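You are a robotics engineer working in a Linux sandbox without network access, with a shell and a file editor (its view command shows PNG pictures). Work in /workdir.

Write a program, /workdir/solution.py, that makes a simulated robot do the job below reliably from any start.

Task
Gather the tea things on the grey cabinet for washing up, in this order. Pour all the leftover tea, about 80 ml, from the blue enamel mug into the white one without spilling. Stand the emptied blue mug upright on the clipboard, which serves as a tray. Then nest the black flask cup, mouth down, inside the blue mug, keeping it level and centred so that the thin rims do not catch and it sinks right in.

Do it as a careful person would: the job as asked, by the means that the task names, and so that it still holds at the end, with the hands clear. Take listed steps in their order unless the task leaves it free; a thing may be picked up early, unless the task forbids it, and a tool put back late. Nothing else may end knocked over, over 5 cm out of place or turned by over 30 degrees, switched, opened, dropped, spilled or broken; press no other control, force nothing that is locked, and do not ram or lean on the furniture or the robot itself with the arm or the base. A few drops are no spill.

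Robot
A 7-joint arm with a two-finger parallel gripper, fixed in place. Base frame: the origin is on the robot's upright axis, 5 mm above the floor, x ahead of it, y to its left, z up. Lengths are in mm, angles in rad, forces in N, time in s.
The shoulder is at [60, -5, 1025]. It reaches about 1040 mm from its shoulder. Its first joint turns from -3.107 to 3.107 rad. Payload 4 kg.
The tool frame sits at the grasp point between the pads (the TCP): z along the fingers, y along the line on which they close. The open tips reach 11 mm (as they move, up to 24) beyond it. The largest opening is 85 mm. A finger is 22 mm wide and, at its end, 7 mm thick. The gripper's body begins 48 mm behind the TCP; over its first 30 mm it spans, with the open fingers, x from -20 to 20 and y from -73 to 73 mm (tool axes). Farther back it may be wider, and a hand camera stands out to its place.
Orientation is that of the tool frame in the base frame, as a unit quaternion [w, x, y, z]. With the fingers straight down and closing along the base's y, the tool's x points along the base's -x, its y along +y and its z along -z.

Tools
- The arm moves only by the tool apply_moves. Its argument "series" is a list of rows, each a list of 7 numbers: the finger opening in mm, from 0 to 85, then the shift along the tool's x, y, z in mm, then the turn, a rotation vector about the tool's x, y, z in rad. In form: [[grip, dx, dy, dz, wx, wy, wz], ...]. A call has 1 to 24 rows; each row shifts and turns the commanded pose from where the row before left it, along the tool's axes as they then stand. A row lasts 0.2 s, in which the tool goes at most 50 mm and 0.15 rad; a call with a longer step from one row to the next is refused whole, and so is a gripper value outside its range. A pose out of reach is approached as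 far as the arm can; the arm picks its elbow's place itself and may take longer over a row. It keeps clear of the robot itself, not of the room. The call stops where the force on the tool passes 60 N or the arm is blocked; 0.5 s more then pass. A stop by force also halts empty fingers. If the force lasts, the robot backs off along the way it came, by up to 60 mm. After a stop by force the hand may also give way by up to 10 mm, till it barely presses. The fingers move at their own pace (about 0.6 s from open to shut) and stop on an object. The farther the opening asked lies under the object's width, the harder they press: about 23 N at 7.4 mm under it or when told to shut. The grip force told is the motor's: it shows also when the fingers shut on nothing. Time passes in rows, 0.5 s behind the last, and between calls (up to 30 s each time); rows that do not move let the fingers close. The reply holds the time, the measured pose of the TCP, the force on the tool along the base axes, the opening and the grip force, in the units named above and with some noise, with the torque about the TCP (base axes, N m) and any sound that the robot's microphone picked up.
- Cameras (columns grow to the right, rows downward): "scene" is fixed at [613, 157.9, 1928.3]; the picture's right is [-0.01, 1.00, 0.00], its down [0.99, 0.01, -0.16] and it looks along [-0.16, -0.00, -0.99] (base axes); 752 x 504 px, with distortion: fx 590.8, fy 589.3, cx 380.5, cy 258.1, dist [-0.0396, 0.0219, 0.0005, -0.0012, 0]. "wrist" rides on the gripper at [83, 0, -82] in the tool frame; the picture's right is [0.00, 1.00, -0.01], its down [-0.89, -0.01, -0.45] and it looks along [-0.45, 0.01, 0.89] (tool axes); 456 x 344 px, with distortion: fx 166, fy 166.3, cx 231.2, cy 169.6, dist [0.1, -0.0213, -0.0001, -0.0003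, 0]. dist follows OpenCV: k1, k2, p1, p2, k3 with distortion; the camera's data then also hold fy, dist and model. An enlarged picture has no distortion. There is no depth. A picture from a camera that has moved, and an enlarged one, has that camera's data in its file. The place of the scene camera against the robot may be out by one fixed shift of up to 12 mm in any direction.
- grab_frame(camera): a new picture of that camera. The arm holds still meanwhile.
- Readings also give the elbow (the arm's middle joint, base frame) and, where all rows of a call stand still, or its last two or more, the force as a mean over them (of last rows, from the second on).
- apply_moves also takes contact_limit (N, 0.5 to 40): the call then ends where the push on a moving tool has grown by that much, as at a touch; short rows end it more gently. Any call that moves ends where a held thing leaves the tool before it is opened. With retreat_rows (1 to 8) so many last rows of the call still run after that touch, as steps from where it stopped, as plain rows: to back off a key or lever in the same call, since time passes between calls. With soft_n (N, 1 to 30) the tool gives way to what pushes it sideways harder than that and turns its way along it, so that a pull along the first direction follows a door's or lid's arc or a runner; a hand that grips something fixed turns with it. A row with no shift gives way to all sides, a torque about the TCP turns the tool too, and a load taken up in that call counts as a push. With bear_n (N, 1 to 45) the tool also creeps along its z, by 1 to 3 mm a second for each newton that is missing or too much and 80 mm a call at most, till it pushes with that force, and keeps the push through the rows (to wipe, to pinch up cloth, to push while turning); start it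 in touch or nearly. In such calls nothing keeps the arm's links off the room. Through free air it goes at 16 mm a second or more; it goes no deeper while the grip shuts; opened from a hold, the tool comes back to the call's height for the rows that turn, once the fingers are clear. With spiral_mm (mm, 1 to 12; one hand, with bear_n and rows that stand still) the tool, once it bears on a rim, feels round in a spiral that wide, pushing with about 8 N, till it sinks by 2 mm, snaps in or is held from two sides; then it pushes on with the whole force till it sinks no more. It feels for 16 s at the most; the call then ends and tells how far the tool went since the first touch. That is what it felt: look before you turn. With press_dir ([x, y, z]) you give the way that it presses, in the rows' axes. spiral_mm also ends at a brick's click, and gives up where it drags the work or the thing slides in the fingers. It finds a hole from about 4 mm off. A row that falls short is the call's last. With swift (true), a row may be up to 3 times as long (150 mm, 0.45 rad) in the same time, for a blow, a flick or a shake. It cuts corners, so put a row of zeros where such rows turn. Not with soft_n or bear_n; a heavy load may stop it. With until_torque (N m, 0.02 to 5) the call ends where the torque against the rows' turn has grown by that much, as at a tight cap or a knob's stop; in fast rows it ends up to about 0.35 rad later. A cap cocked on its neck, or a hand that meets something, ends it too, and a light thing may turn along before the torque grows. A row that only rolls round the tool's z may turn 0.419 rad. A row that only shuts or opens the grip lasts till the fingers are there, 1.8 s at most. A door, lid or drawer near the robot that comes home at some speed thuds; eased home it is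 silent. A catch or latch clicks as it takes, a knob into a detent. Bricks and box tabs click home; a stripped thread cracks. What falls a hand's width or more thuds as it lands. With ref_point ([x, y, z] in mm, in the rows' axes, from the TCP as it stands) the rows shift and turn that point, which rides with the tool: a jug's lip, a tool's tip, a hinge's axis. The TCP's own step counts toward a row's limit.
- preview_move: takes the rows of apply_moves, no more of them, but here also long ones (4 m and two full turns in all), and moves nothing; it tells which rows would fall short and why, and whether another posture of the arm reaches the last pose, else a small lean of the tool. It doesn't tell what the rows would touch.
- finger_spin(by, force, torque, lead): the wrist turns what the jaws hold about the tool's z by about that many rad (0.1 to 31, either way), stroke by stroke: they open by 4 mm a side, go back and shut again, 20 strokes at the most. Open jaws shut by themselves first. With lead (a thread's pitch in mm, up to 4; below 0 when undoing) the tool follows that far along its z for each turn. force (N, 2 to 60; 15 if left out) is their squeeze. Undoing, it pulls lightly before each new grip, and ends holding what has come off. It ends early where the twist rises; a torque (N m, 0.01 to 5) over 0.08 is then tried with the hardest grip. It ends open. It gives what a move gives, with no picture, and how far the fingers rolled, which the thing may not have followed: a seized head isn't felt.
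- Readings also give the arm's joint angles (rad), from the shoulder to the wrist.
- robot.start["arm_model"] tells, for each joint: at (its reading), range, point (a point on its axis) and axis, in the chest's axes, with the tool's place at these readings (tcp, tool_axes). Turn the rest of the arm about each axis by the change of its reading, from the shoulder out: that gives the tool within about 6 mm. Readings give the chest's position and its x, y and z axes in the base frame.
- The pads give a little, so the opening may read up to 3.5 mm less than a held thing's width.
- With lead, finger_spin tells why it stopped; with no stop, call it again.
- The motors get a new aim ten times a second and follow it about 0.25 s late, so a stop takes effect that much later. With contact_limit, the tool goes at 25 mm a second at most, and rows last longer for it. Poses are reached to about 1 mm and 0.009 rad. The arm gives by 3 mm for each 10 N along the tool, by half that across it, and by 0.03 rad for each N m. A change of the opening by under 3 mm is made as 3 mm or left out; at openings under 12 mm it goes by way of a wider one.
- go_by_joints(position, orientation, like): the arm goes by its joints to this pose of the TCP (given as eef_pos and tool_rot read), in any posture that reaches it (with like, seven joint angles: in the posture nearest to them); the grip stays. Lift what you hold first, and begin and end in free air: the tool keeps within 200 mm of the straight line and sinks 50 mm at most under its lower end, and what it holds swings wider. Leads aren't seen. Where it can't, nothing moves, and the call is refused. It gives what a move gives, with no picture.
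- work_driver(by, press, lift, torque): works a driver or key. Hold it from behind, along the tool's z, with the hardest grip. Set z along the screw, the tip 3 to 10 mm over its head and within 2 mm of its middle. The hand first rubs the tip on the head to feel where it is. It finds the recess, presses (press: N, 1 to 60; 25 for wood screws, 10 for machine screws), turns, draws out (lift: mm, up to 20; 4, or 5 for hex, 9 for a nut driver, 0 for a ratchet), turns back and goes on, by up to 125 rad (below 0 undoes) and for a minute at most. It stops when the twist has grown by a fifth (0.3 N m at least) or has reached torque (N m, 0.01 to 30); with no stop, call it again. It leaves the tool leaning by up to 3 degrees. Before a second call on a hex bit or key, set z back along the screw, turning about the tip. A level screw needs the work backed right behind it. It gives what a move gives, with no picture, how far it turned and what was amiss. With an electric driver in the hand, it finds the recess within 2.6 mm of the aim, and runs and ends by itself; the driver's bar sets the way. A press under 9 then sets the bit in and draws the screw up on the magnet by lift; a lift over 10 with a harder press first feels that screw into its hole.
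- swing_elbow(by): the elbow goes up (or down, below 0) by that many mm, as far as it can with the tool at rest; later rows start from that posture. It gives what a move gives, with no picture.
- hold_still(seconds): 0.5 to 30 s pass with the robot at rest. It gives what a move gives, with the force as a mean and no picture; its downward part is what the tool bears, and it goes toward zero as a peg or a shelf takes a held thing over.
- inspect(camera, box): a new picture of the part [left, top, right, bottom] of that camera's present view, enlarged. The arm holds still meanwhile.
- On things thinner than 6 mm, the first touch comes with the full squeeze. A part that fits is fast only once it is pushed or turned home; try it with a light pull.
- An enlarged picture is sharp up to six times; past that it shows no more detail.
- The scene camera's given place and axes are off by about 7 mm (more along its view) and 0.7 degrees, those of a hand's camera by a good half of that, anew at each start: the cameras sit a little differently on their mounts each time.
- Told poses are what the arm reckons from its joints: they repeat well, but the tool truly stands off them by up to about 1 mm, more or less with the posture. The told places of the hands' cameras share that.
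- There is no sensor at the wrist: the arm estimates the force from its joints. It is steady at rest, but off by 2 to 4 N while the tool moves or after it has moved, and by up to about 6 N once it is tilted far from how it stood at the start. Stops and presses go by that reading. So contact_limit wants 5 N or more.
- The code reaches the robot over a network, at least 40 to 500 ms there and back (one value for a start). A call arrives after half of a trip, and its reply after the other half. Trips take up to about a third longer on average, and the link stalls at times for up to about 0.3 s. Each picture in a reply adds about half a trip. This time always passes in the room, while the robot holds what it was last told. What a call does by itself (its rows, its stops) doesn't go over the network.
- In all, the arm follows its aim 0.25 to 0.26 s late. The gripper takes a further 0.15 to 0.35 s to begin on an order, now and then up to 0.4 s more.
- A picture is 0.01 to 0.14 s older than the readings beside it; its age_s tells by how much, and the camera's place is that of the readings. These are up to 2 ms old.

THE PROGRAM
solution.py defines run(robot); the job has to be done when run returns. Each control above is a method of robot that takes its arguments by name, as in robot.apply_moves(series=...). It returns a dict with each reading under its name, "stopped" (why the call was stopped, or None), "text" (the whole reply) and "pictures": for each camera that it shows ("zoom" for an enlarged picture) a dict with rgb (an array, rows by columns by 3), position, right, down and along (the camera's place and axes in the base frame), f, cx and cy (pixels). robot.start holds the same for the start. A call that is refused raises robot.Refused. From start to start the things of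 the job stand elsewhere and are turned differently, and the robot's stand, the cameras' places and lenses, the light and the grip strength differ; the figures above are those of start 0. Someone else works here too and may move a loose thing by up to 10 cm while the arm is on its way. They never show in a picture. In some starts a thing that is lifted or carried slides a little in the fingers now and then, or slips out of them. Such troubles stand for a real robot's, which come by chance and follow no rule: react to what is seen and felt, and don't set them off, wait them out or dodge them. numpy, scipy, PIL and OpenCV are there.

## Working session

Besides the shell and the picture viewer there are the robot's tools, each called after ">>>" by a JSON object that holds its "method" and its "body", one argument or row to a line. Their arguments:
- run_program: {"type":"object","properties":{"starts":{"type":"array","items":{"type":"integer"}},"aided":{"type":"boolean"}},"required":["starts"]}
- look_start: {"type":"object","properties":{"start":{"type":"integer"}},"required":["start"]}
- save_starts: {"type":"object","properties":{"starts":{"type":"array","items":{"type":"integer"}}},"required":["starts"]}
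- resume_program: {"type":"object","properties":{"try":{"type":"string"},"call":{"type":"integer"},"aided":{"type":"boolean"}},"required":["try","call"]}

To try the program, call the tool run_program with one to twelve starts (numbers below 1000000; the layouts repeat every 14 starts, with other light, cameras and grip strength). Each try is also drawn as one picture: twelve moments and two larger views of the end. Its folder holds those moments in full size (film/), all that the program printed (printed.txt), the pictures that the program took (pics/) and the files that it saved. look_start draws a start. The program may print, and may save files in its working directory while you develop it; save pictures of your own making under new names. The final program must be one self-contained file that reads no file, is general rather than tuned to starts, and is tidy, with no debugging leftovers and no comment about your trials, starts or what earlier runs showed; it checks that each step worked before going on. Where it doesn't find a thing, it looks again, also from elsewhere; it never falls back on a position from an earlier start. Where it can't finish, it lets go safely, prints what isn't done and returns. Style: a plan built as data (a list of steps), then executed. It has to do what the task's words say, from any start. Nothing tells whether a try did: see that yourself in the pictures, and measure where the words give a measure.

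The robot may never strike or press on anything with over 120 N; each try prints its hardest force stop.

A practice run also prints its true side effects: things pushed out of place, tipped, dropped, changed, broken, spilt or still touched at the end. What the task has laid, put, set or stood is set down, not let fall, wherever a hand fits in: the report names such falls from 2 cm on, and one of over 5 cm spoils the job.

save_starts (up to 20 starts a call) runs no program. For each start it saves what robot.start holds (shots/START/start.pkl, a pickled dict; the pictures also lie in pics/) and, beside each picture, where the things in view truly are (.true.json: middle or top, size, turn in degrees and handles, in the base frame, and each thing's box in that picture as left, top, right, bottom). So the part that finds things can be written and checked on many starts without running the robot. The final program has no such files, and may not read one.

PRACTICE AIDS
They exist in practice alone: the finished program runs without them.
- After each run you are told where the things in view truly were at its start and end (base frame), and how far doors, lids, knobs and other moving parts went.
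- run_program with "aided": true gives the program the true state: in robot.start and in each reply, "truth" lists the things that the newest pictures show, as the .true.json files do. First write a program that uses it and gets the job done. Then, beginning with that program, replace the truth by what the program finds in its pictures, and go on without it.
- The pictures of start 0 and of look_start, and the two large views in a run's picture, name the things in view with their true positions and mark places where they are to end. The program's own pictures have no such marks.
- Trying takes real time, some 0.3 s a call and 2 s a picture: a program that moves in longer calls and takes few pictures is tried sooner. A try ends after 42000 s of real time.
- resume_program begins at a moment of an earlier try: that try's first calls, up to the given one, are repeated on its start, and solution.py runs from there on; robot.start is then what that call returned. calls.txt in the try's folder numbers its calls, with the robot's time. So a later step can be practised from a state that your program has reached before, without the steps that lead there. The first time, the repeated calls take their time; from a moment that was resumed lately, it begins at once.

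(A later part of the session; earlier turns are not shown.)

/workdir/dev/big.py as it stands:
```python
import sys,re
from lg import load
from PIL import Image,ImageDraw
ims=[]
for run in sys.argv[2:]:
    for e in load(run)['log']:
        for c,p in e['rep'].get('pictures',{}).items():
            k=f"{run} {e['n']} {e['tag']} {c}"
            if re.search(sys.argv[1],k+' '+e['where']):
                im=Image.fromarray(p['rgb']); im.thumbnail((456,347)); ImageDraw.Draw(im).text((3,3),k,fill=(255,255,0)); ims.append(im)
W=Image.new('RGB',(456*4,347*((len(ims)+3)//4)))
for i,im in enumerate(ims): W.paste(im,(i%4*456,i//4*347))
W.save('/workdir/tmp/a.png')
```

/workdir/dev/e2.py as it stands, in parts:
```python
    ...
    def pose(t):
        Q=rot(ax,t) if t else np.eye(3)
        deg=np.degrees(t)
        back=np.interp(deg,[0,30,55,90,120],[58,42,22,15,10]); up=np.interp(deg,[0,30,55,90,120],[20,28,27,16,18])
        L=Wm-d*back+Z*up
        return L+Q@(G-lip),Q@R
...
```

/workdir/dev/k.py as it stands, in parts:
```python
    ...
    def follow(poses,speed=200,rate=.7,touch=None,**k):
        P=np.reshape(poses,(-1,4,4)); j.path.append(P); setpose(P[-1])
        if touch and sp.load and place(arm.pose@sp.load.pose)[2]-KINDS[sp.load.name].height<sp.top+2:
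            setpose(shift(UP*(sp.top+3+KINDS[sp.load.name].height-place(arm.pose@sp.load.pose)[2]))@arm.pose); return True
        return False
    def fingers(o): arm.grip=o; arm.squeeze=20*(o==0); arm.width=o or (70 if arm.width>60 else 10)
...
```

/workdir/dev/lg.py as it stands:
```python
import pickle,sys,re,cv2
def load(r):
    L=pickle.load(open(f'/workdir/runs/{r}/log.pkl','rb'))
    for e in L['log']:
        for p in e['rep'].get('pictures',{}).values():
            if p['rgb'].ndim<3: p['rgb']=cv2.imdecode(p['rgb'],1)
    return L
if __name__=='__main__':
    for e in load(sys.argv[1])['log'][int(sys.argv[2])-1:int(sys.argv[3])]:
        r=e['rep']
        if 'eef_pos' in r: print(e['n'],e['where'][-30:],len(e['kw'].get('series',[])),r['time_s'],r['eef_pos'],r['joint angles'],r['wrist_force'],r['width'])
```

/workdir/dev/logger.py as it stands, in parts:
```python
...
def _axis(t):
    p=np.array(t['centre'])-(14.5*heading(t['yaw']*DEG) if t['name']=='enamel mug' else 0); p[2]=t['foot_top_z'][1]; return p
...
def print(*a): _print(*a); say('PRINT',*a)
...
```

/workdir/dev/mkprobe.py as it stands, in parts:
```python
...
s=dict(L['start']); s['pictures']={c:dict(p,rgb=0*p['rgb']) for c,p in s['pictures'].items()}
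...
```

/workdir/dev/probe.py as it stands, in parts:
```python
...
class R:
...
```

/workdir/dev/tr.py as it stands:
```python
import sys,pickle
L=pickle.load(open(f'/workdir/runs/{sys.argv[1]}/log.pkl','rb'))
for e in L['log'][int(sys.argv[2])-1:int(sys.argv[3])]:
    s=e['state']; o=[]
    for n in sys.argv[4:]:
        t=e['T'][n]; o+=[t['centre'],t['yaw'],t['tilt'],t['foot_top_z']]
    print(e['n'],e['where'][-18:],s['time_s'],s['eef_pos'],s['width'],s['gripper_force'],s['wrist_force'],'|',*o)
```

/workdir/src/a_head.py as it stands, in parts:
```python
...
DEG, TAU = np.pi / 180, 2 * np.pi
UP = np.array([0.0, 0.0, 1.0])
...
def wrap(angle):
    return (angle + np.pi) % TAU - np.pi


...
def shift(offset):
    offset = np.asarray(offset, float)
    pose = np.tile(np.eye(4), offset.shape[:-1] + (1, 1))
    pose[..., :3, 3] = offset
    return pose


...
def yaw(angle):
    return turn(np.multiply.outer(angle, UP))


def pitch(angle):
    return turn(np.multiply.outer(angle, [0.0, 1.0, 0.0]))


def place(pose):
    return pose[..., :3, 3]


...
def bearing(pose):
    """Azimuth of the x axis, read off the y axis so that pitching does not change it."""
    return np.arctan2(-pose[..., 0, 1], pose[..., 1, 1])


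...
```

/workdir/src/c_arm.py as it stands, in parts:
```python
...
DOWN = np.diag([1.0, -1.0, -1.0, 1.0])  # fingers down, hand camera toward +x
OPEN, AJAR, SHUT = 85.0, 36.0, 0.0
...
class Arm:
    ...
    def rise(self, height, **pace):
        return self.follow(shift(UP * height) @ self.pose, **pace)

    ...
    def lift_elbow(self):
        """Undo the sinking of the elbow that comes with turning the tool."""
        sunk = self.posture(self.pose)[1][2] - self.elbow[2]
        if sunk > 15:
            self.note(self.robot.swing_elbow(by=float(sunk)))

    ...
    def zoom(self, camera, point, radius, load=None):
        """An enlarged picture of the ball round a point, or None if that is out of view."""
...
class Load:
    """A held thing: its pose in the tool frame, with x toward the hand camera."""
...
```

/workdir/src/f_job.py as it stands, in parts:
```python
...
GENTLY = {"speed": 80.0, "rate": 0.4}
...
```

```bash
cd /workdir; sed -n '20,110p' runs/015_start5/notes.txt | cut -c1-190
```

```text
[30 52s] sight blue mug wrist 0.84  [495.6 210.8 971.6] err [ 0.1 -0.2  0.6] h (-178 0.57) noted -178 true 180.0 
[32 56s] sight blue mug wrist 0.89  [495.2 211.4 971.2] err [-0.3  0.4  0.2] h (-178 0.67) noted -178 true 180.0 
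[33 56s] sight white mug scene 0.93  [607.7 133.  970.8] err [ 1.7 -0.1 -0.2] h (-144 0.59) noted -144 true -146.0 
[34 56s] sight cup scene 0.94  [675.2 375.7 957.8] err [ 0.2  0.7 -0.2]
[36 56s] flask 25.2 25.2 [ 798.7  256.7 1146.3] [789.0, 253.0, 1018.0]
[39 62s] sight blue mug wrist 0.86  [495.6 211.4 971.8] err [0.1 0.4 0.8] h (-176 0.47) noted -176 true 180.0 
[42 66s] load 0.59  [  1.2 -36.4   8.9] lean 25.9 tilt 6.4 w 8.0 23.2 q3 0.394
[43 71s]   > pour/go/follow stopped in row 9: the held thing left the tool; the commanded pose is now the measured one [546.5, 246.0, 1006.6] [-0.4, 1.8, 2.1]
[43 71s] PRINT Could not pour the tea into the white mug: the arm stopped in row 9: the held thing left the tool; the commanded pose is now the measured one
[49 80s] sight blue mug scene 0.92  [581.  251.9 969.1] err [ 1.2  0.6 -1.9] h (166 0.20) noted 146 true 161.0 
[50 80s] sight white mug scene 0.92  [607.7 133.  970.9] err [ 1.7 -0.2 -0.1] h (-144 0.59) noted -144 true -146.0 
[51 80s] sight cup scene 0.93  [675.1 375.5 958.2] err [0.1 0.5 0.2]
[53 80s] flask 23.8 23.8 [ 798.7  256.7 1146.3] [789.0, 253.0, 1018.0]
[56 87s] sight blue mug wrist 0.90  [580.2 250.7 971.5] err [ 0.5 -0.6  0.5] h (160 0.14) noted 146 true 161.0 
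[58 95s] elbow by 25 q3 0.80 -> 0.43
[59 95s] sight blue mug wrist 0.89  [579.8 251.6 971.5] err [0.1 0.3 0.5] h (164 0.61) noted 164 true 161.0 
[60 95s] sight white mug scene 0.92  [607.7 133.  970.9] err [ 1.7 -0.1 -0.1] h (-144 0.59) noted -144 true -146.0 
[61 95s] sight cup scene 0.73  [675.3 375.8 957.4] err [ 0.3  0.8 -0.6]
[63 95s] flask 29.9 29.9 [ 798.7  256.7 1146.3] [789.0, 253.0, 1018.0]
[66 101s] sight blue mug wrist 0.92  [579.8 251.9 971.9] err [0.1 0.6 0.9] h (160 0.38) noted 160 true 161.0 
[67 103s] TRUTH blue mug [566.0, 256.0, 931.0] 161.0 -> [566.0, 254.0, 933.0] 158.0 tilt 2 tcp [543.3, 245.0, 961.5]
[69 105s] load 0.92  [  5.7 -39.   -7.9] lean 29.4 tilt 5.5 w 9.2 23.0 q3 0.428
[71 108s] load 0.88  [  5.8 -39.1  -8.1] lean 29.6 tilt 0.5 w 9.2 23.0 q3 0.45
[72 108s] sight white mug wrist 0.89  [607.2 133.3 971.3] err [1.1 0.2 0.3] h (-152 0.20) noted -144 true -146.0 
[73 115s]   > pour/tip/follow stopped in row 16: the held thing left the tool; the commanded pose is now the measured one [559.7, 184.9, 1030.4] [1.9, 0.6, -0.9]
[74 116s] PRINT Could not pour the tea into the white mug: the arm stopped in row 16: the held thing left the tool; the commanded pose is now the measured one
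[80 122s] sight blue mug scene 0.14 NO [593.8 191.7 971.6] err [ 48.5 -64.8   0.6]
[81 122s] sight blue mug wrist 0.14 NO [598.  167.9 972. ] err [ 52.7 -88.6   1. ]
[83 122s] sight blue mug scene 0.93  [545.3 257.4 969. ] err [ 0.1  0.9 -2. ] h (88 0.39) (88 0.39) noted 88 true 87.0 
[84 122s] sight white mug scene 0.94  [607.9 131.  971.1] err [ 1.9 -0.1  0.1] h (-146 0.59) noted -146 true -146.0 
[85 122s] sight cup scene 0.94  [675.2 375.6 957.9] err [ 0.2  0.6 -0.1]
[87 122s] flask 45.2 45.2 [ 798.7  256.7 1146.3] [789.0, 253.0, 1018.0]
[90 131s] sight blue mug wrist 0.92  [545.2 256.6 971.5] err [-0.1  0.1  0.5] h (90 0.42) noted 90 true 87.0 
[93 141s] elbow by 29 q3 0.85 -> 0.43
[94 141s] sight blue mug wrist 0.88  [544.4 256.7 971.3] err [-0.9  0.2  0.3] h (88 0.40) noted 88 true 87.0 
[95 141s] sight white mug scene 0.92  [607.9 131.  971.1] err [ 1.9 -0.1  0.1] h (-144 0.58) noted -144 true -146.0 
[96 141s] sight cup scene 0.92  [675.3 375.8 957.6] err [ 0.3  0.8 -0.4]
[98 141s] flask 26.6 26.6 [ 798.7  256.7 1146.3] [789.0, 253.0, 1018.0]
[101 148s] sight blue mug wrist 0.94  [544.9 257.  971.8] err [-0.3  0.5  0.8] h (132 0.26) noted 88 true 87.0 
[102 149s] TRUTH blue mug [546.0, 271.0, 931.0] 87.0 -> [548.0, 268.0, 932.0] 83.0 tilt 1 tcp [509.6, 246.6, 961.6]
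[104 151s] load 0.88  [  5.3 -38.8  -7.6] lean 29.5 tilt 5.4 w 9.2 23.2 q3 0.391
[106 155s] load 0.89  [  5.3 -38.8  -7.8] lean 29.4 tilt 0.2 w 9.2 22.7 q3 0.424
[107 155s] sight white mug wrist 0.88  [607.2 131.2 971.8] err [1.2 0.1 0.8] h (-150 0.20) noted -144 true -146.0 
[109 162s] load 0.81  [  5.2 -38.8  -7.8] lean 29.2 tilt 44.9 w 9.2 22.7 q3 0.204
[110 162s] sight white mug wrist 0.85  [607.  131.5 971.6] err [0.9 0.4 0.6] h (-148 0.44) noted -148 true -146.0 
[110 162s] tea 0.12
[113 172s] load 0.85  [  4.8 -38.9  -8.4] lean 26.8 tilt 67.3 w 9.2 22.7 q3 0.091
[115 180s] load 0.88  [  4.8 -38.9  -8.4] lean 26.9 tilt 85.3 w 9.2 23.3 q3 0.005
[117 187s] load 0.91  [  4.7 -39.   -8.3] lean 26.9 tilt 99.7 w 9.2 22.4 q3 -0.063
[119 192s] load 0.42 NO [  4.7 -39.   -8.3] lean 26.9 tilt 115.2 w 9.2 22.6 q3 -0.14
[122 201s] load 0.81  [  4.8 -38.9  -8.5] lean 26.8 tilt 45.1 w 9.2 22.2 q3 0.18
[123 201s] sight white mug wrist 0.83  [607.1 131.5 971.5] err [1.  0.3 0.5] h (-150 0.20) noted -148 true -146.0 
[123 201s] tea 0.00
[126 207s] sight white mug scene 0.95  [608.  131.2 970.7] err [ 2.   0.1 -0.3] h (-144 0.58) noted -144 true -146.0 
[127 207s] sight cup scene 0.88  [675.5 376.1 957. ] err [ 0.5  1.1 -1. ]
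[129 207s] paper 0.47 [482.8 504.1 895.8] 56 [218.4 301.6] [491.0, 501.0, 900.0]
[132 213s] paper 0.70 [484.5 506.6 895.8] 55 [218.4 301.6] [491.0, 501.0, 900.0]
[133 213s] load 0.88  [  4.8 -39.   -8.6] lean 26.9 tilt 0.4 w 9.2 23.0 q3 0.26
[135 220s]   > stand_on_clipboard/set_down/rise/follow stopped in row 12: the force on the tool changed by as much as was asked; the commanded pose now lies on the r [457.6, 479.8, 963.8] [0
[139 224s] sight blue mug wrist 0.91  [484.8 506.3 975.4] err [-0.3 -0.6  0.4] h (116 0.58) noted 116 true 115.0 
[141 224s] paper 0.82 [487.2 504.6 895.8] 55 [218.4 301.6] [491.0, 501.0, 900.0]
[143 228s] sight cup wrist 0.86  [675.6 374.8 958.1] err [ 0.6 -0.2  0.1]
[145 230s] sight cup wrist 0.86  [675.6 374.5 957.6] err [ 0.6 -0.5 -0.4]
[146 230s] sight blue mug scene 0.61 NO [484.1 510.1 970.3] err [-1.   3.3 -4.7]
[147 230s] sight blue mug wrist 0.07 NO [493.3 520.4 959.5] err [  8.1  13.5 -15.5]
[149 230s] sight blue mug scene 0.61 NO [484.1 509.8 970.8] err [-1.   2.9 -4.2]
[151 230s] sight blue mug wrist 0.26 NO [581.1 500.4 981.8] err [96.  -6.4  6.8]
[152 230s] sight white mug scene 0.94  [608.  131.2 970.7] err [ 2.   0.1 -0.3] h (-144 0.60) noted -144 true -146.0 
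[154 230s] flask 21.8 21.8 [ 798.7  256.7 1146.3] [789.0, 253.0, 1018.0]
[157 237s] sight cup wrist 0.80  [675.5 375.1 958.5] err [0.5 0.1 0.5]
[160 241s] load 0.90  [ 1.7  0.  -8.4] lean 13.0 tilt 1.0 w 73.6 23.1 q3 -0.099
[163 249s] sight blue mug wrist 0.87  [485.3 506.2 975.9] err [ 0.2 -0.6  0.9] h (116 0.62) noted 116 true 115.0 
[164 249s] load 0.94  [ 0.5 -0.5  1.4] lean 14.5 tilt 1.7 w 72.0 19.1 q3 -0.23
[166 254s] load 0.93  [ 0.8 -0.4  1.1] lean 14.2 tilt 0.5 w 72.0 19.3 q3 -0.213
[170 270s] TRUTH cup [485.0, 507.0, 962.0] 132.0 -> [485.0, 506.0, 932.0] 133.0 tilt 0 tcp [484.3, 506.8, 997.5]
[174 274s] sight blue mug wrist 0.97  [484.9 505.7 975.4] err [ 0.  -1.1  0.4] h (116 0.64) noted 116 true 114.0 
[174 274s] cup top 0.97 [ 0.2 -0.1  3.3]
[175 274s] sight blue mug wrist 0.97  [484.8 505.5 975.6] err [-0.1 -1.2  0.6] h (116 0.65) noted 116 true 114.0 
[177 274s] paper 0.87 [487.3 503.8 895.8] 56 [218.4 301.6] [491.0, 501.0, 900.0]
[177 274s] PRINT The tea is poured, and the cup is nested in the blue mug on the clipboard.
```

View /workdir/runs/015_start5/film.png

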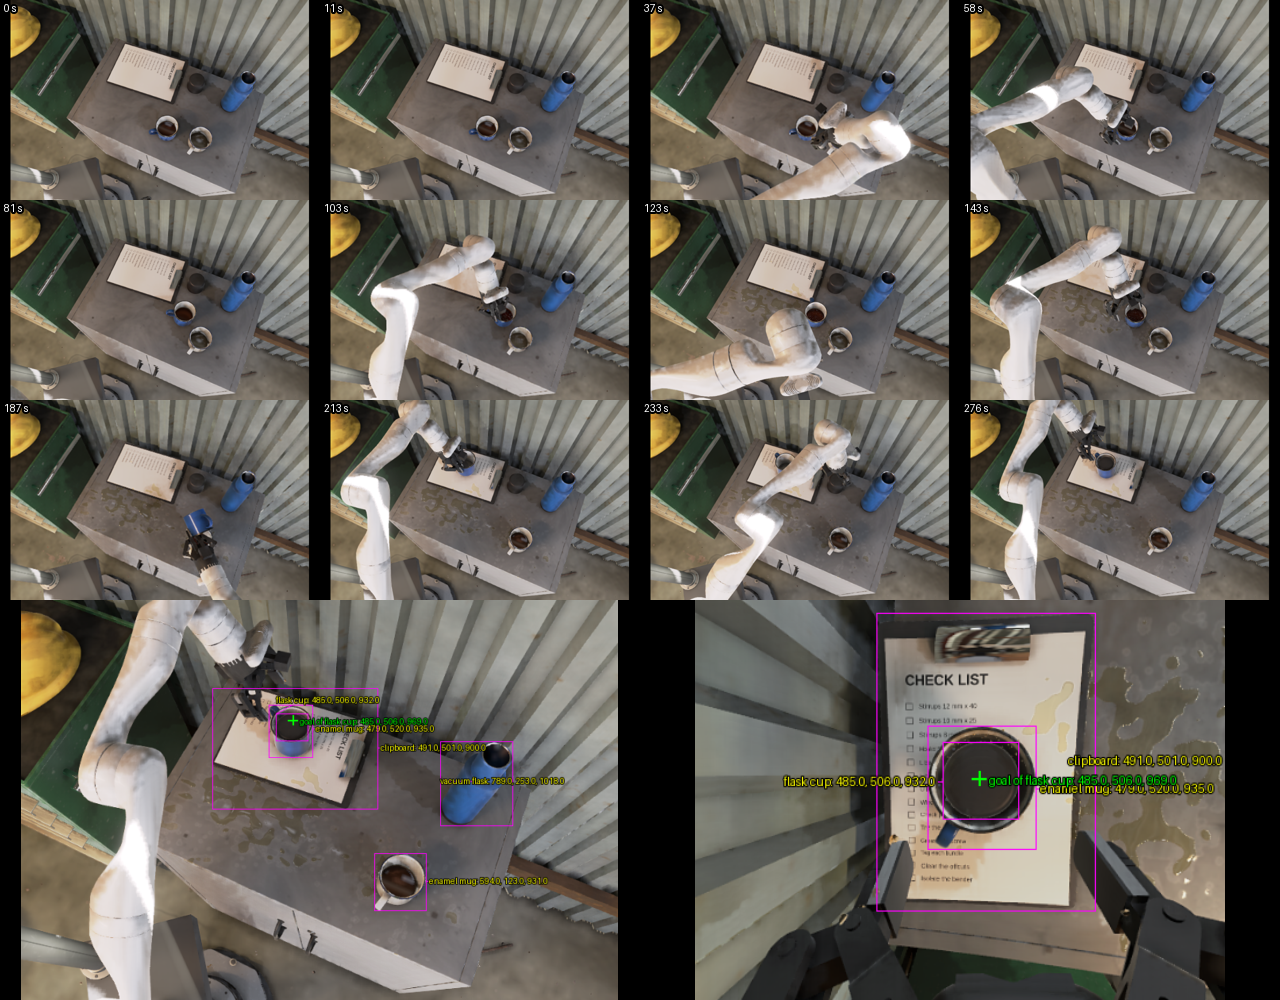

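```bash
cd /workdir/dev; python3 tr.py 015_start5 39 45 'blue mug'; python3 tr.py 015_start5 66 76 'blue mug'; python3 - <<'E'
import pickle
L=pickle.load(open('/workdir/runs/015_start5/log.pkl','rb'))
for n in (43,73):
    e=L['log'][n-1]; print(n,len(e['kw']['series']),[l for l in e['rep']['text'].split('\n') if not l.startswith(('chest','joint','elbow','tool','eef'))])
E
python3 big.py ' (42|69|71|160|164) ' 015_start5; for r in ../runs/015*; do echo $r $(grep "^\[[0-9 s]*\] load" $r/notes.txt | grep -v NO | sed -E 's/^\[[0-9]+ ([0-9]+)s.*[ \[] *(-?[0-9]+\.[0-9]?) *\] lean ([0-9.]+).*/\1:\2\/\3/'); done
```

```text
39 nd/spot/sight/zoom 62.3 [469.3, 184.4, 959.7] 35.6 0.1 [1.2, 0.2, 0.8] | [481.0, 211.0, 931.0] 180.0 0 [891.0, 971.0]
40 pick_up/fingers 64.4 [469.8, 185.1, 961.6] 10.0 23.0 [1.3, 0.7, 4.2] | [482.0, 211.0, 933.0] 180.0 2 [891.0, 974.0]
41 ick_up/rise/follow 66.0 [468.9, 184.9, 988.3] 8.0 23.2 [-0.3, 0.5, -2.0] | [484.0, 209.0, 935.0] 174.0 4 [889.0, 980.0]
42 ad/watch_load/zoom 66.0 [468.9, 184.9, 988.3] 8.0 23.2 [-0.3, 0.5, -2.0] | [484.0, 209.0, 935.0] 174.0 4 [889.0, 980.0]
43 pour/go/follow 71.3 [546.5, 246.0, 1006.6] 0.0 18.7 [-0.4, 1.8, 2.1] | [566.0, 256.0, 931.0] 161.0 0 [891.0, 971.0]
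44 ver/let_go/fingers 72.5 [546.7, 245.7, 1006.5] 36.0 0.1 [-0.7, 1.4, 1.3] | [566.0, 256.0, 931.0] 161.0 0 [891.0, 971.0]
45 let_go/rise/follow 73.5 [546.7, 245.9, 1037.3] 36.0 0.1 [1.2, 0.2, 0.5] | [566.0, 256.0, 931.0] 161.0 0 [891.0, 971.0]
66 nd/spot/sight/zoom 101.2 [543.1, 244.9, 959.8] 36.4 0.0 [0.2, 1.4, 1.3] | [566.0, 256.0, 931.0] 161.0 0 [891.0, 971.0]
67 pick_up/fingers 103.1 [543.3, 245.0, 961.5] 10.4 22.5 [-0.1, 1.5, 4.1] | [566.0, 254.0, 933.0] 158.0 2 [891.0, 975.0]
68 ick_up/rise/follow 104.6 [543.2, 244.7, 988.5] 9.2 23.0 [1.3, -0.1, -2.2] | [564.0, 254.0, 958.0] 159.0 5 [912.0, 1004.0]
69 ad/watch_load/zoom 104.6 [543.2, 244.7, 988.5] 9.2 23.0 [1.3, -0.1, -2.2] | [564.0, 254.0, 958.0] 159.0 5 [912.0, 1004.0]
70 pour/go/follow 108.2 [548.0, 243.4, 989.9] 9.2 23.0 [-0.4, 0.8, -1.9] | [572.0, 254.0, 962.0] 159.0 1 [921.0, 1003.0]
71 ad/watch_load/zoom 108.2 [548.0, 243.4, 989.9] 9.2 23.0 [-0.4, 0.8, -1.9] | [572.0, 253.0, 962.0] 159.0 1 [921.0, 1003.0]
72 nd/spot/sight/zoom 108.2 [548.0, 243.4, 989.9] 9.2 23.0 [-0.4, 0.8, -1.9] | [572.0, 253.0, 962.0] 159.0 1 [921.0, 1003.0]
73 pour/tip/follow 114.8 [559.7, 184.9, 1030.4] 0.0 18.4 [1.9, 0.6, -0.9] | [538.0, 267.0, 934.0] 137.0 4 [891.0, 978.0]
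74 pour/wait 115.9 [559.8, 185.0, 1030.7] 0.0 18.8 [2.2, 0.4, -1.2] | [546.0, 271.0, 931.0] 87.0 0 [891.0, 971.0]
75 ver/let_go/fingers 117.1 [559.8, 185.0, 1030.7] 36.0 0.2 [2.1, 0.4, -1.2] | [546.0, 271.0, 931.0] 87.0 0 [891.0, 971.0]
76 let_go/rise/follow 118.0 [559.8, 184.5, 1060.5] 36.0 0.1 [1.7, 0.1, 0.9] | [546.0, 271.0, 931.0] 87.0 0 [891.0, 971.0]
43 9 ['time_s: 71.3', 'wrist_force: [-0.4, 1.8, 2.1]', 'moment: [-0.1, -0.03, 0.06]', 'width: 0.0', 'gripper_force: 18.7', 'stopped in row 9: the held thing left the tool; the commanded pose is now the measured one']
73 16 ['time_s: 114.8', 'wrist_force: [1.9, 0.6, -0.9]', 'moment: [0.18, 0.41, 0.02]', 'width: 0.0', 'gripper_force: 18.4', 'stopped in row 16: the held thing left the tool; the commanded pose is now the measured one']
../runs/015_start14 73:-8./30.1 81:-8./30.5 88:-7.8/30.2 99:-7.8/30.0 106:-7.8/30.1 114:-7.7/30.0 119:-7.5/29.6 128:-7.6/30.0 147:-7.9/30.0 174:-11./0.4 181:-10.8/0.5 186:-11.6/1.9
../runs/015_start15 76:-8./30.2 87:-7./26.3 95:-7.1/21.2 108:-6.9/17.7 117:-6.7/17.8 140:-6.4/15.3 165:-5.8/9.1 200:-9.2/14.2 207:-6.9/13.7 212:-7.1/13.0
../runs/015_start16 68:-7.4/30.0 76:-7.4/30.1 84:-7.5/30.1 96:-7.5/30.1 104:-7.3/29.9 112:-4./32.6 127:-7.5/30.4 154:-7.6/30.1 187:-10.3/0.4 194:-10.6/0.4 200:-10.7/1.5
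../runs/015_start17 72:-7.7/32.6 78:-7.8/33.2 85:-7.7/32.7 96:-7.6/32.5 104:-7.6/32.3 111:-7.7/32.6 126:-7.5/29.5 144:-7.5/29.3 178:-10.3/0.2 186:-10.6/0.9 190:-10.7/1.4
../runs/015_start18 78:0.2/23.3 87:0.5/20.7 95:0.8/20.8 106:0.9/20.3 113:0.9/18.0 121:1.1/17.5 137:0.8/18.1 154:0.6/17.8 185:-8.9/0.5 195:-9.4/0.7 200:-9.8/1.4
../runs/015_start19 77:-6.5/29.9 82:-6.4/30.1 89:-6.3/30.0 100:-6.2/29.8 107:-6.2/29.8 114:-6./29.6 130:-8.1/23.4 143:-9.7/13.4 172:-6.7/13.4 180:-6.8/14.1 185:-6.9/13.7
../runs/015_start20 78:-8.1/30.3 82:-8.2/30.6 91:-8.1/30.1 102:-8./29.9 110:-8.1/29.8 117:-8.1/29.5 132:-8./30.0 146:-8.2/30.0 178:-11./0.1 186:-10.9/0.9 192:-11.1/1.5
../runs/015_start21 84:-8.7/28.9 90:-8.7/29.2 98:-8.7/29.3 109:-8.6/29.1 116:-8.6/29.1 123:-8.6/29.1 138:-8.7/29.2 152:-8.8/29.0 181:-11.1/0.4 189:-11.7/1.4 194:-11.9/1.9
../runs/015_start23 74:-9.1/38.2 86:-9./37.7 93:-9./38.3 103:-9./38.1 110:-9.4/38.4 118:-9.2/38.3 123:-9.3/38.8 131:-9.1/38.4 152:-9.1/38.0 180:-9.8/0.5 186:-10.2/0.8 191:-9.9/1.5
../runs/015_start5 66:8.9/25.9 105:-7.9/29.4 108:-8.1/29.6 151:-7.6/29.5 155:-7.8/29.4 162:-7.8/29.2 172:-8.4/26.8 180:-8.4/26.9 187:-8.3/26.9 201:-8.5/26.8 213:-8.6/26.9 241:-8.4/13.0 249:1.4/14.5 254:1.1/14.2
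../runs/015_start8 81:-7.8/30.1 89:-6.5/21.5 98:-6.7/21.7 111:-6.8/21.7 119:-6.9/21.1 127:-3.6/24.2 143:-6.9/21.6 167:-6.9/21.5 209:-10.1/1.0 219:-10.7/0.7 226:-10.4/1.5
../runs/015_start9 82:-6.1/37.8 94:-5.5/31.3 102:-5.6/31.9 114:-5.8/31.9 121:-6./32.2 129:-5.8/32.0 144:-5.9/32.3 166:-6.7/28.6 172:-6.7/28.3 209:-9.5/0.9 215:-8.3/3.8 221:-9./2.7
```

View /workdir/tmp/a.png

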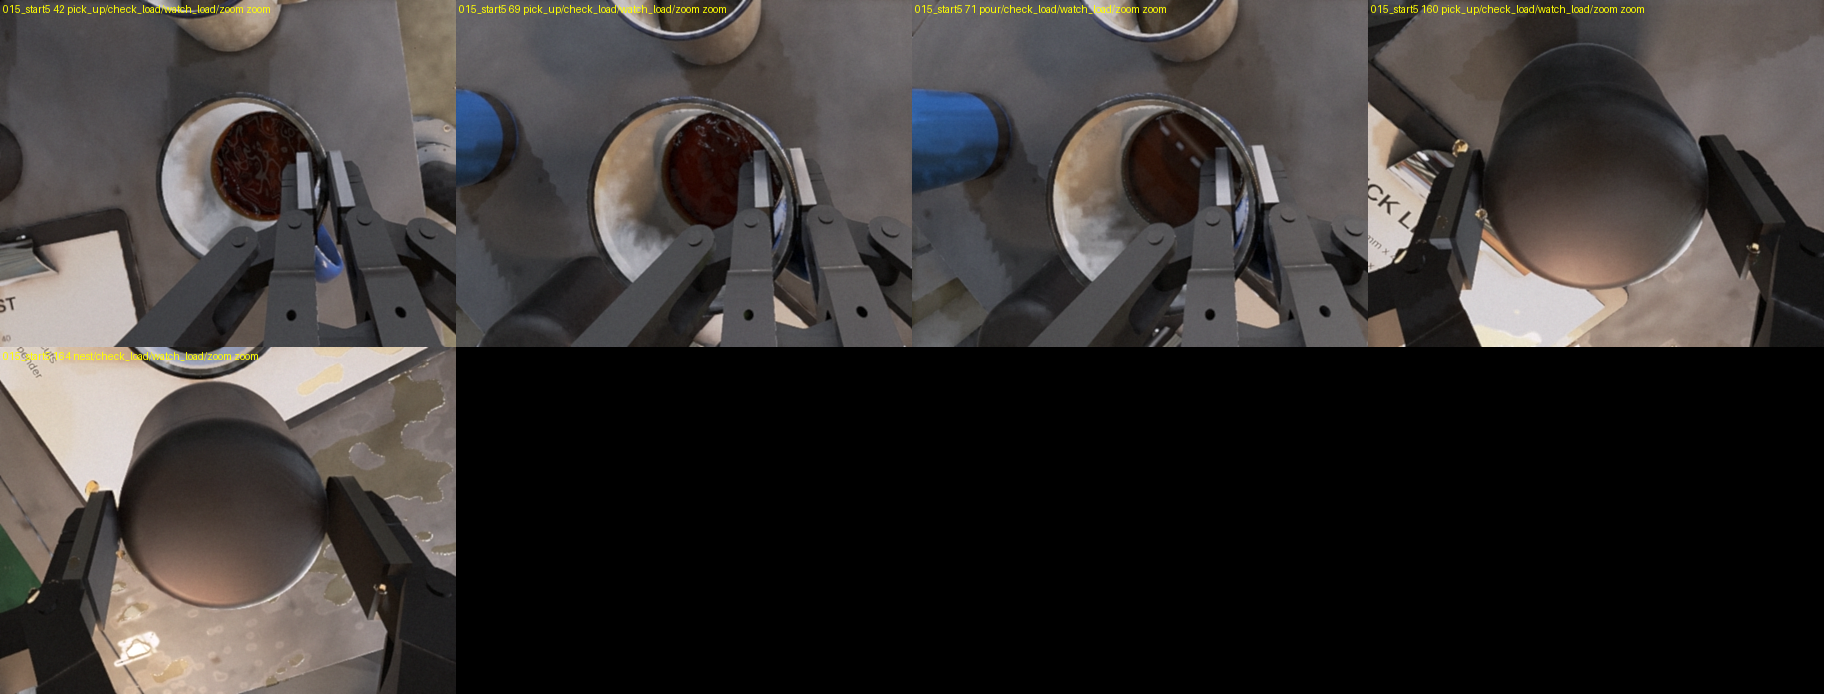

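```bash
cd /workdir/dev; cat mkprobe.py p1.py; python3 lg.py 015_start5 28 41 | cut -c1-170
```

```text
"""mkprobe.py RUN CALL probe.py : solution.py that takes up the logged state and runs probe(job)."""
import sys,base64,pickle,glob,zlib,numpy as np
L=pickle.load(open(f'/workdir/runs/{sys.argv[1]}/log.pkl','rb')); e=dict(L['log'][int(sys.argv[2])-1]); e.pop('rep')
s=dict(L['start']); s['pictures']={c:dict(p,rgb=0*p['rgb']) for c,p in s['pictures'].items()}
blob=base64.b64encode(zlib.compress(pickle.dumps((s,e)))).decode()
src=''.join(open(f).read() for f in sorted(glob.glob('/workdir/src/[a-z]_*.py')))
open('/workdir/solution.py','w').write(src+open(sys.argv[3]).read()+f'''
def run(robot):
    import base64,zlib
    robot.start,e=pickle.loads(zlib.decompress(base64.b64decode({blob!r}))); robot.T=e['T']; robot.last=e['state']
    j=Job(robot); j.arm.note(e['state']); j.arm.errors.update(e['errors']); sp=j.space
    sp.things=e['things']; sp.top=e['top']; sp.cabinet=Rectangle(*e['cab']); sp.paper=Rectangle(*e['paper']); sp.load=e['load'] and Load(*e['load'])
    j.arm.grip=SHUT if sp.load else OPEN; j.scout.doubt=14.
    probe(j)
'''+open('/workdir/dev/logger.py').read())
def probe(j):
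    arm,sp=j.arm,j.space
    j.pick_up('cup'); load=sp.load
    sp.go(load.tool(nest_poses(sp)),['blue mug'],speed=120,rate=.5); b0=bearing(arm.pose@load.pose)
    for off in [(0,0),(2,0),(0,2),(-2,0),(0,-2),(2.5,2.5)]:
        arm.wait(.5)
        rim=place(j.scout.see('blue mug')[1])
        rel=R.T['cup']['yaw']-R.T['blue mug']['yaw']+(b0-bearing(arm.pose@load.pose))/DEG
        level=shift(rim)@yaw(b0+(12.86-rel%25.714)*DEG)
        arm.follow(load.tool(level@WAY_IN[:2]),speed=60); j.check_load(); j.scout.sight('blue mug','wrist',rim)
        def at(s): d=inv(level)@arm.pose@load.pose@shift(-CUP_HEIGHT*UP); print('  ',s,place(d),R.last['wrist_force'],arm.width,R.T['cup']['tilt'],R.T['blue mug']['tilt'],_axis(R.T['blue mug']),'%.1f'%((R.T['cup']['yaw']-R.T['blue mug']['yaw'])/25.714))
        print(off,'rim',rim,'lean %.1f'%(180-tilt(load.pose)/DEG),place(load.pose)); at('over')
        base=level@shift([*off,CUP_HEIGHT])
        P=[shift(h*UP)@base@yaw(.28*(-1)**i) for i,h in enumerate(np.arange(1,-10,-1.25))]
        t=arm.follow(load.tool(np.stack([shift(8*UP)@base]+P+[shift(-12*UP)@base])),speed=20,rate=.6,touch=8); at('twist %s'%t)
        if not t: t=arm.rise(-25,speed=20,touch=8); at('down %s'%t)
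        arm.rise(CUP_HEIGHT+18-(place(arm.pose@load.pose)[2]-rim[2]),speed=40)
        arm.follow(load.tool(level@WAY_IN[0]),speed=100)
    j.nest(); j.check_nest()
29 pick_up/visit/go/follow 10 51.8 [480.4, 213.5, 1028.9] [0.686, 0.279, 0.113, 1.623, 0.194, 1.068, -0.913] [1.3, -0.5, 1.2] 85.2
31 pick_up/go/follow 4 56.4 [470.9, 183.2, 1022.0] [1.061, 0.323, 0.398, 1.707, 0.44, 1.103, -1.632] [1.8, 0.2, 0.8] 85.2
37 pick_up/fingers 1 59.2 [471.2, 184.1, 1021.2] [1.061, 0.325, 0.398, 1.707, 0.438, 1.101, -1.634] [1.0, 0.6, -0.1] 35.6
38 pick_up/follow 13 62.3 [469.3, 184.4, 959.7] [1.061, 0.407, 0.398, 1.815, 0.457, 0.939, -1.719] [1.2, 0.2, 0.8] 35.6
40 pick_up/fingers 1 64.4 [469.8, 185.1, 961.6] [1.063, 0.4, 0.4, 1.82, 0.461, 0.93, -1.726] [1.3, 0.7, 4.2] 10.0
41 pick_up/rise/follow 5 66.0 [468.9, 184.9, 988.3] [1.063, 0.365, 0.394, 1.768, 0.45, 1.018, -1.684] [-0.3, 0.5, -2.0] 8.0
```

```bash
cd /workdir/dev; cat > p2.py <<'E'
def probe(j):
    arm,sp=j.arm,j.space; b0=bearing(arm.pose@DOWN)
    def M(): return R.T['blue mug']
    def st(): return np.r_[(np.array(M()['centre'])-place(arm.pose))@yaw(b0)[:3,:3],M()['tilt'],arm.width]
    for depth,lean in GRIPS:
        held=0; print('grip',depth,lean)
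        for k in range(4):
            if held>SECONDS: break
            arm.fingers(AJAR)
            tool=shift(_axis(M()))@yaw(b0)@shift([0,-37,-depth])@pitch(-lean*DEG)@DOWN
            arm.follow(shift(UP*(50+depth))@tool,speed=80)
            t=arm.follow(tool,speed=25,touch=9)
            a=R.last['wrist_force']; arm.fingers(SHUT); s=st(); print('  shut',t,a,R.last['wrist_force'],s,M()['yaw']); t0=R.last['time_s']
            try:
                arm.rise(28,speed=35); base=arm.pose; i=0
                while R.last['time_s']-t0+held<SECONDS:
                    n=st()
                    if np.abs(n-s).max()>1.9 or not i: print('    %.0f (%.0f)'%(R.last['time_s']-t0+held,R.last['time_s']),n,arm.squeeze); s=n
                    if not i: arm.zoom('wrist',place(arm.pose),70)
                    if M()['foot_top_z'][0]<sp.top+3: break
                    i+=1; arm.follow(shift([15*(-1)**i,0,0])@base,speed=25)
            except Trouble as e: print('    %.0f LOST'%(R.last['time_s']-t0+held))
            held+=R.last['time_s']-t0
            if arm.width>3: arm.rise(sp.top-M()['foot_top_z'][0]-1,speed=25)
            arm.fingers(AJAR); arm.rise(60,speed=80)
E
(echo "GRIPS=[(11,30)]; SECONDS=60"; cat p2.py) > p2a.py; python3 mkprobe.py 015_start5 37 p2a.py
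```

```text
(no output)
```

>>> {"method": "resume_program", "body": {
  "try": "015_start5",
  "call": 37,
  "aided": true
}}

```text
start 5: the program ran to its end; ended at 129 s after 40 calls; force stops 0; side effects: none; picture: runs/016_start5/film.png
truly, at the start (base frame, mm): enamel mug middle [481.0, 211.0, 931.0], turned 180.0 degrees; enamel mug middle [594.0, 125.0, 931.0], turned -146.0 degrees; clipboard middle [491.0, 501.0, 900.0], turned -125.0 degrees; flask cup middle [675.0, 375.0, 924.0], turned 106.0 degrees
truly, at the end (base frame, mm): enamel mug middle [476.0, 210.0, 931.0], turned 144.0 degrees; enamel mug middle [594.0, 125.0, 931.0], turned -146.0 degrees; clipboard middle [491.0, 501.0, 900.0], turned -125.0 degrees; flask cup middle [675.0, 375.0, 924.0], turned 106.0 degrees; vacuum flask middle [789.0, 253.0, 1018.0], turned -18.0 degrees
.4, 988.5]
[18 90s] TRUTH! blue mug [471.0, 208.0, 953.0] 177.0 -> [501.0, 207.0, 953.0] 177.0 tilt 9 tcp [486.2, 183.9, 987.8]
[19 91s] TRUTH! blue mug [501.0, 207.0, 953.0] 177.0 -> [472.0, 208.0, 953.0] 177.0 tilt 9 tcp [457.5, 185.0, 988.5]
[20 93s] TRUTH! blue mug [472.0, 208.0, 953.0] 177.0 -> [500.0, 207.0, 953.0] 177.0 tilt 9 tcp [486.1, 183.2, 987.8]
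[21 95s] TRUTH! blue mug [500.0, 207.0, 953.0] 177.0 -> [472.0, 207.0, 951.0] 177.0 tilt 12 tcp [456.5, 184.8, 987.6]
[22 97s] TRUTH! blue mug [472.0, 207.0, 951.0] 177.0 -> [502.0, 207.0, 952.0] 177.0 tilt 11 tcp [487.1, 184.7, 988.1]
[23 99s] TRUTH! blue mug [502.0, 207.0, 952.0] 177.0 -> [471.0, 207.0, 952.0] 177.0 tilt 11 tcp [456.2, 184.7, 988.9]
[24 101s] TRUTH! blue mug [471.0, 207.0, 952.0] 177.0 -> [502.0, 207.0, 951.0] 177.0 tilt 11 tcp [486.5, 183.9, 987.9]
[25 103s] TRUTH! blue mug [502.0, 207.0, 951.0] 177.0 -> [471.0, 206.0, 951.0] 177.0 tilt 11 tcp [456.5, 184.1, 987.3]
[26 105s] TRUTH! blue mug [471.0, 206.0, 951.0] 177.0 -> [502.0, 207.0, 952.0] 177.0 tilt 11 tcp [486.5, 184.3, 988.0]
[27 106s] TRUTH! blue mug [502.0, 207.0, 952.0] 177.0 -> [472.0, 207.0, 952.0] 177.0 tilt 11 tcp [456.5, 184.7, 988.4]
[28 108s] TRUTH! blue mug [472.0, 207.0, 952.0] 177.0 -> [502.0, 206.0, 951.0] 177.0 tilt 11 tcp [487.2, 183.6, 987.0]
[29 110s] TRUTH! blue mug [502.0, 206.0, 951.0] 177.0 -> [471.0, 208.0, 952.0] 177.0 tilt 11 tcp [455.8, 185.8, 988.5]
[30 112s] TRUTH! blue mug [471.0, 208.0, 952.0] 177.0 -> [502.0, 207.0, 951.0] 177.0 tilt 11 tcp [487.4, 184.1, 987.7]
[31 114s] TRUTH! blue mug [502.0, 207.0, 951.0] 177.0 -> [471.0, 207.0, 952.0] 177.0 tilt 11 tcp [456.1, 184.6, 988.4]
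[32 116s] TRUTH! blue mug [471.0, 207.0, 952.0] 177.0 -> [502.0, 207.0, 950.0] 177.0 tilt 11 tcp [486.4, 184.3, 986.9]
[33 118s] TRUTH! blue mug [502.0, 207.0, 950.0] 177.0 -> [471.0, 208.0, 952.0] 177.0 tilt 11 tcp [455.9, 185.5, 988.3]
[34 120s] TRUTH! blue mug [471.0, 208.0, 952.0] 177.0 -> [502.0, 206.0, 951.0] 177.0 tilt 11 tcp [486.9, 183.7, 987.7]
[35 122s] TRUTH! blue mug [502.0, 206.0, 951.0] 177.0 -> [472.0, 207.0, 951.0] 177.0 tilt 11 tcp [456.5, 184.6, 987.5]
[36 124s] TRUTH! blue mug [472.0, 207.0, 951.0] 177.0 -> [503.0, 207.0, 952.0] 177.0 tilt 11 tcp [487.5, 184.4, 988.4]
[37 126s] TRUTH! blue mug [503.0, 207.0, 952.0] 177.0 -> [471.0, 207.0, 951.0] 176.0 tilt 11 tcp [455.7, 184.6, 987.8]
[39 128s] TRUTH! blue mug [471.0, 206.0, 943.0] 176.0 -> [476.0, 210.0, 931.0] 144.0 tilt 0 tcp [456.1, 184.1, 980.1]
```

```bash
cd /workdir/dev; grep -v TRUTH ../runs/016_start5/printed.txt; sed -i "s/b0=bearing(arm.pose@DOWN)/b0=bearing(arm.pose@DOWN); sp.load=Load('blue mug',np.eye(4))/" p2.py; (echo "GRIPS=[(20,30),(26,30),(26,20),(32,15)]; SECONDS=60"; cat p2.py) > p2a.py; python3 mkprobe.py 015_start5 37 p2a.py
```

```text
grip 11 30
  shut False [-0.1, 0.2, 2.4] [2.2, 0.8, 3.3] [ -9.2  27.2 -28.2   2.   10. ] 177.0
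    2 (67) [ -5.6  27.1 -35.9   9.    8. ] 22.8
    30 (95) [ -3.9  26.8 -36.6  12.    8. ] 22.7
cpu 0
```

>>> {"method": "resume_program", "body": {
  "try": "015_start5",
  "call": 37,
  "aided": true
}}

```text
start 5: the program ran to its end; ended at 360 s after 172 calls; force stops 0; side effects: none; picture: runs/017_start5/film.png
truly, at the start (base frame, mm): enamel mug middle [481.0, 211.0, 931.0], turned 180.0 degrees; enamel mug middle [594.0, 125.0, 931.0], turned -146.0 degrees; clipboard middle [491.0, 501.0, 900.0], turned -125.0 degrees; flask cup middle [675.0, 375.0, 924.0], turned 106.0 degrees
truly, at the end (base frame, mm): enamel mug middle [534.0, 193.0, 931.0], turned 171.0 degrees; enamel mug middle [599.0, 120.0, 931.0], turned -147.0 degrees; clipboard middle [491.0, 501.0, 900.0], turned -125.0 degrees; flask cup middle [675.0, 375.0, 924.0], turned 106.0 degrees; vacuum flask middle [789.0, 253.0, 1018.0], turned -18.0 degrees
grip 20 30
  shut False [0.4, 0.0, 2.1] [0.0, 0.4, 1.3] [-12.2  24.7 -19.    1.   10.4] -177.0
    2 (67) [-11.7  24.2 -20.1   1.   10.4] 22.8
grip 26 30
  shut False [-0.3, 1.9, 1.7] [-1.2, -0.2, 4.9] [-12.1  23.5 -14.6   3.   10. ] -173.0
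    2 (140) [-11.5  24.3 -15.3   4.   10. ] 23.2
grip 26 20
  shut False [1.8, 1.8, 1.2] [1.2, 0.9, 1.8] [-11.5  25.1 -13.5   1.    8.4] -176.0
    2 (214) [ -6.8  27.5 -24.7   7.    6.8] 19.4
    18 (230) [ -6.   26.9 -25.9  10.    6.4] 22.7
    33 (245) [ -3.2  26.6 -27.2  14.    6. ] 22.5
  shut False [1.2, 0.4, -0.3] [1.5, 2.0, 3.1] [-12.7  27.7 -13.6   1.    9.2] 174.0
    35 (257) [-13.3  27.5 -13.7   1.    9.2] 22.8
grip 32 15
  shut False [1.7, 0.4, 2.9] [1.7, 1.6, 3.7] [-13.7  28.7  -8.5   1.    8. ] 175.0
    2 (296) [-13.7  27.9  -9.3   1.    8. ] 22.8
    19 (314) [-11.8  28.6  -9.7   5.    6. ] 22.3
    24 (319) [-10.2  29.6 -12.9   7.    5.6] 20.9
    35 (330) [ -9.9  30.2 -14.9   9.    4.8] 21.8
cpu 1
```

```bash
cd /workdir/dev; python3 big.py 'zoom' 016_start5 017_start5
```

```text
(no output)
```

View /workdir/tmp/a.png

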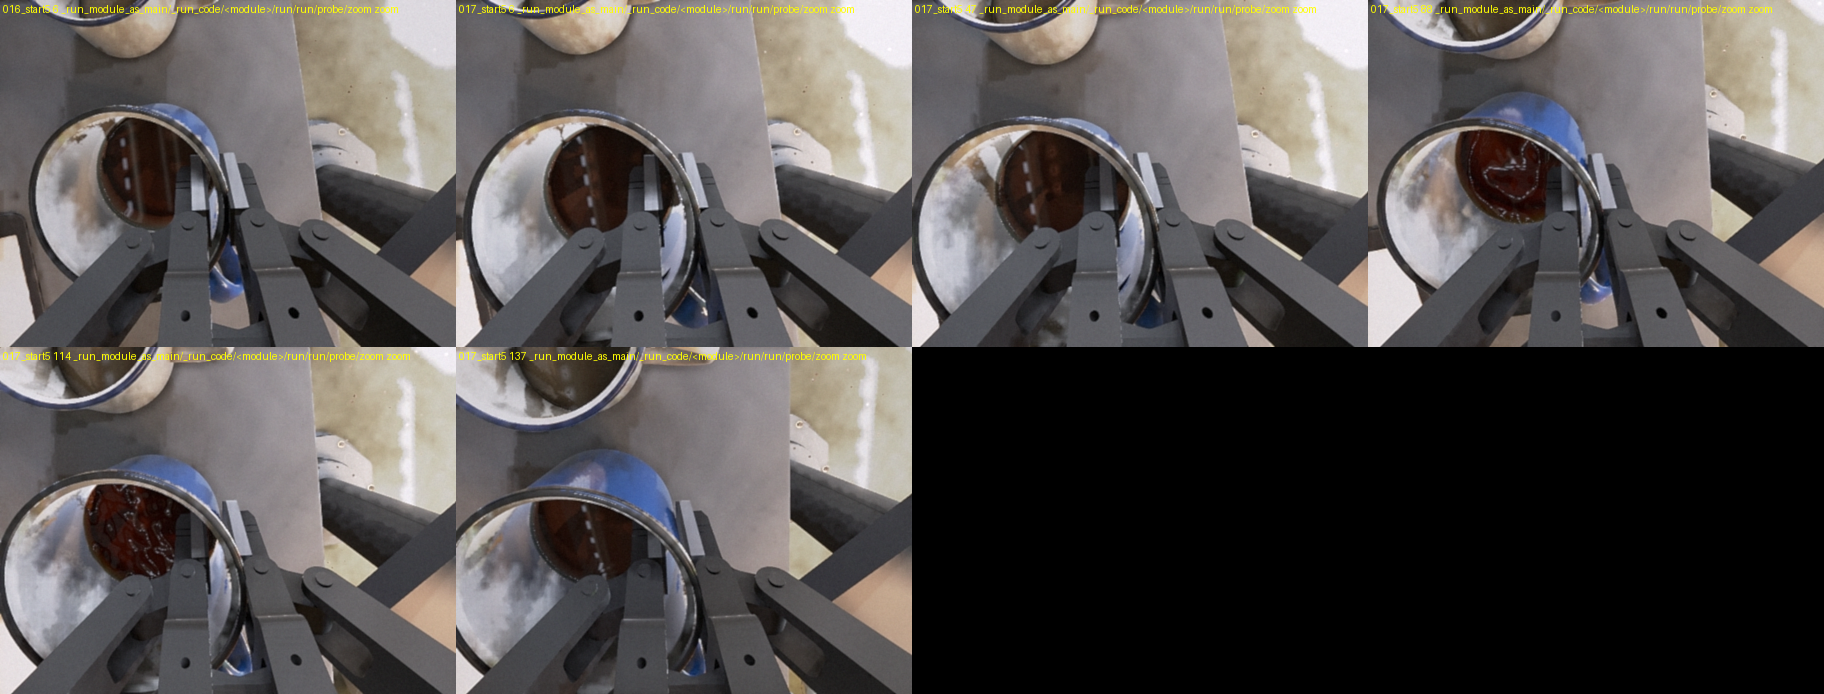

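```bash
cd /workdir/dev; cat > p2.py <<'E'
def probe(j):
    arm,sp=j.arm,j.space; b0=bearing(arm.pose@DOWN); sp.load=Load('blue mug',np.eye(4))
    def M(): return R.T['blue mug']
    def st(): return np.r_[(np.array(M()['centre'])-place(arm.pose))@yaw(b0)[:3,:3],M()['tilt'],arm.width]
    home=None
    for depth,lean in GRIPS:
        if M()['tilt']>3: print('toppled'); break
        arm.fingers(AJAR); o=['grip %d %d yaw %d'%(depth,lean,M()['yaw'])]
        b=b0+np.clip(wrap((M()['yaw']-YAW)*DEG),-.6,.6)
        G=shift([0,-37,-depth])@pitch(-lean*DEG)@DOWN
        tool=shift(_axis(M()))@yaw(b)@G
        if home is None: home=_axis(M())
        arm.follow(shift(UP*(50+depth))@tool,speed=80)
        t=arm.follow(tool,speed=25,touch=9)
        arm.fingers(SHUT); s=st(); o+=['T'*t,'fz %.0f'%R.last['wrist_force'][2],s[2:]]; t0=R.last['time_s']
        try:
            arm.rise(28,speed=35); base=shift(home+28*UP)@yaw(b0); arm.follow(base@G,**GENTLY); s[:2]=st()[:2]
            while True:
                n=st()
                if np.abs(n-s).max()>1.9: o+=['| %.0fs'%(R.last['time_s']-t0),n[2:]]; s=n
                if M()['foot_top_z'][0]<sp.top+10 or R.last['time_s']-t0>SECONDS: break
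                arm.follow(base@shift([0,0,-50])@pitch(np.array([10,20,35,20,10,0])*DEG)@shift([0,0,50])@G,speed=60,rate=.25)
        except Trouble as e: o+=['| %.0fs LOST'%(R.last['time_s']-t0),str(e)[:40]]
        print(*o)
        if arm.width>3: arm.rise(sp.top-M()['foot_top_z'][0]-1,speed=25)
        arm.fingers(AJAR); arm.rise(60,speed=80); arm.lift_elbow()
E
(echo "GRIPS=[(20,30),(23,30),(17,30),(20,40),(16,40),(11,30)]*4; SECONDS=30; YAW=180"; cat p2.py) > p2a.py; python3 mkprobe.py 015_start5 37 p2a.py
```

```text
(no output)
```

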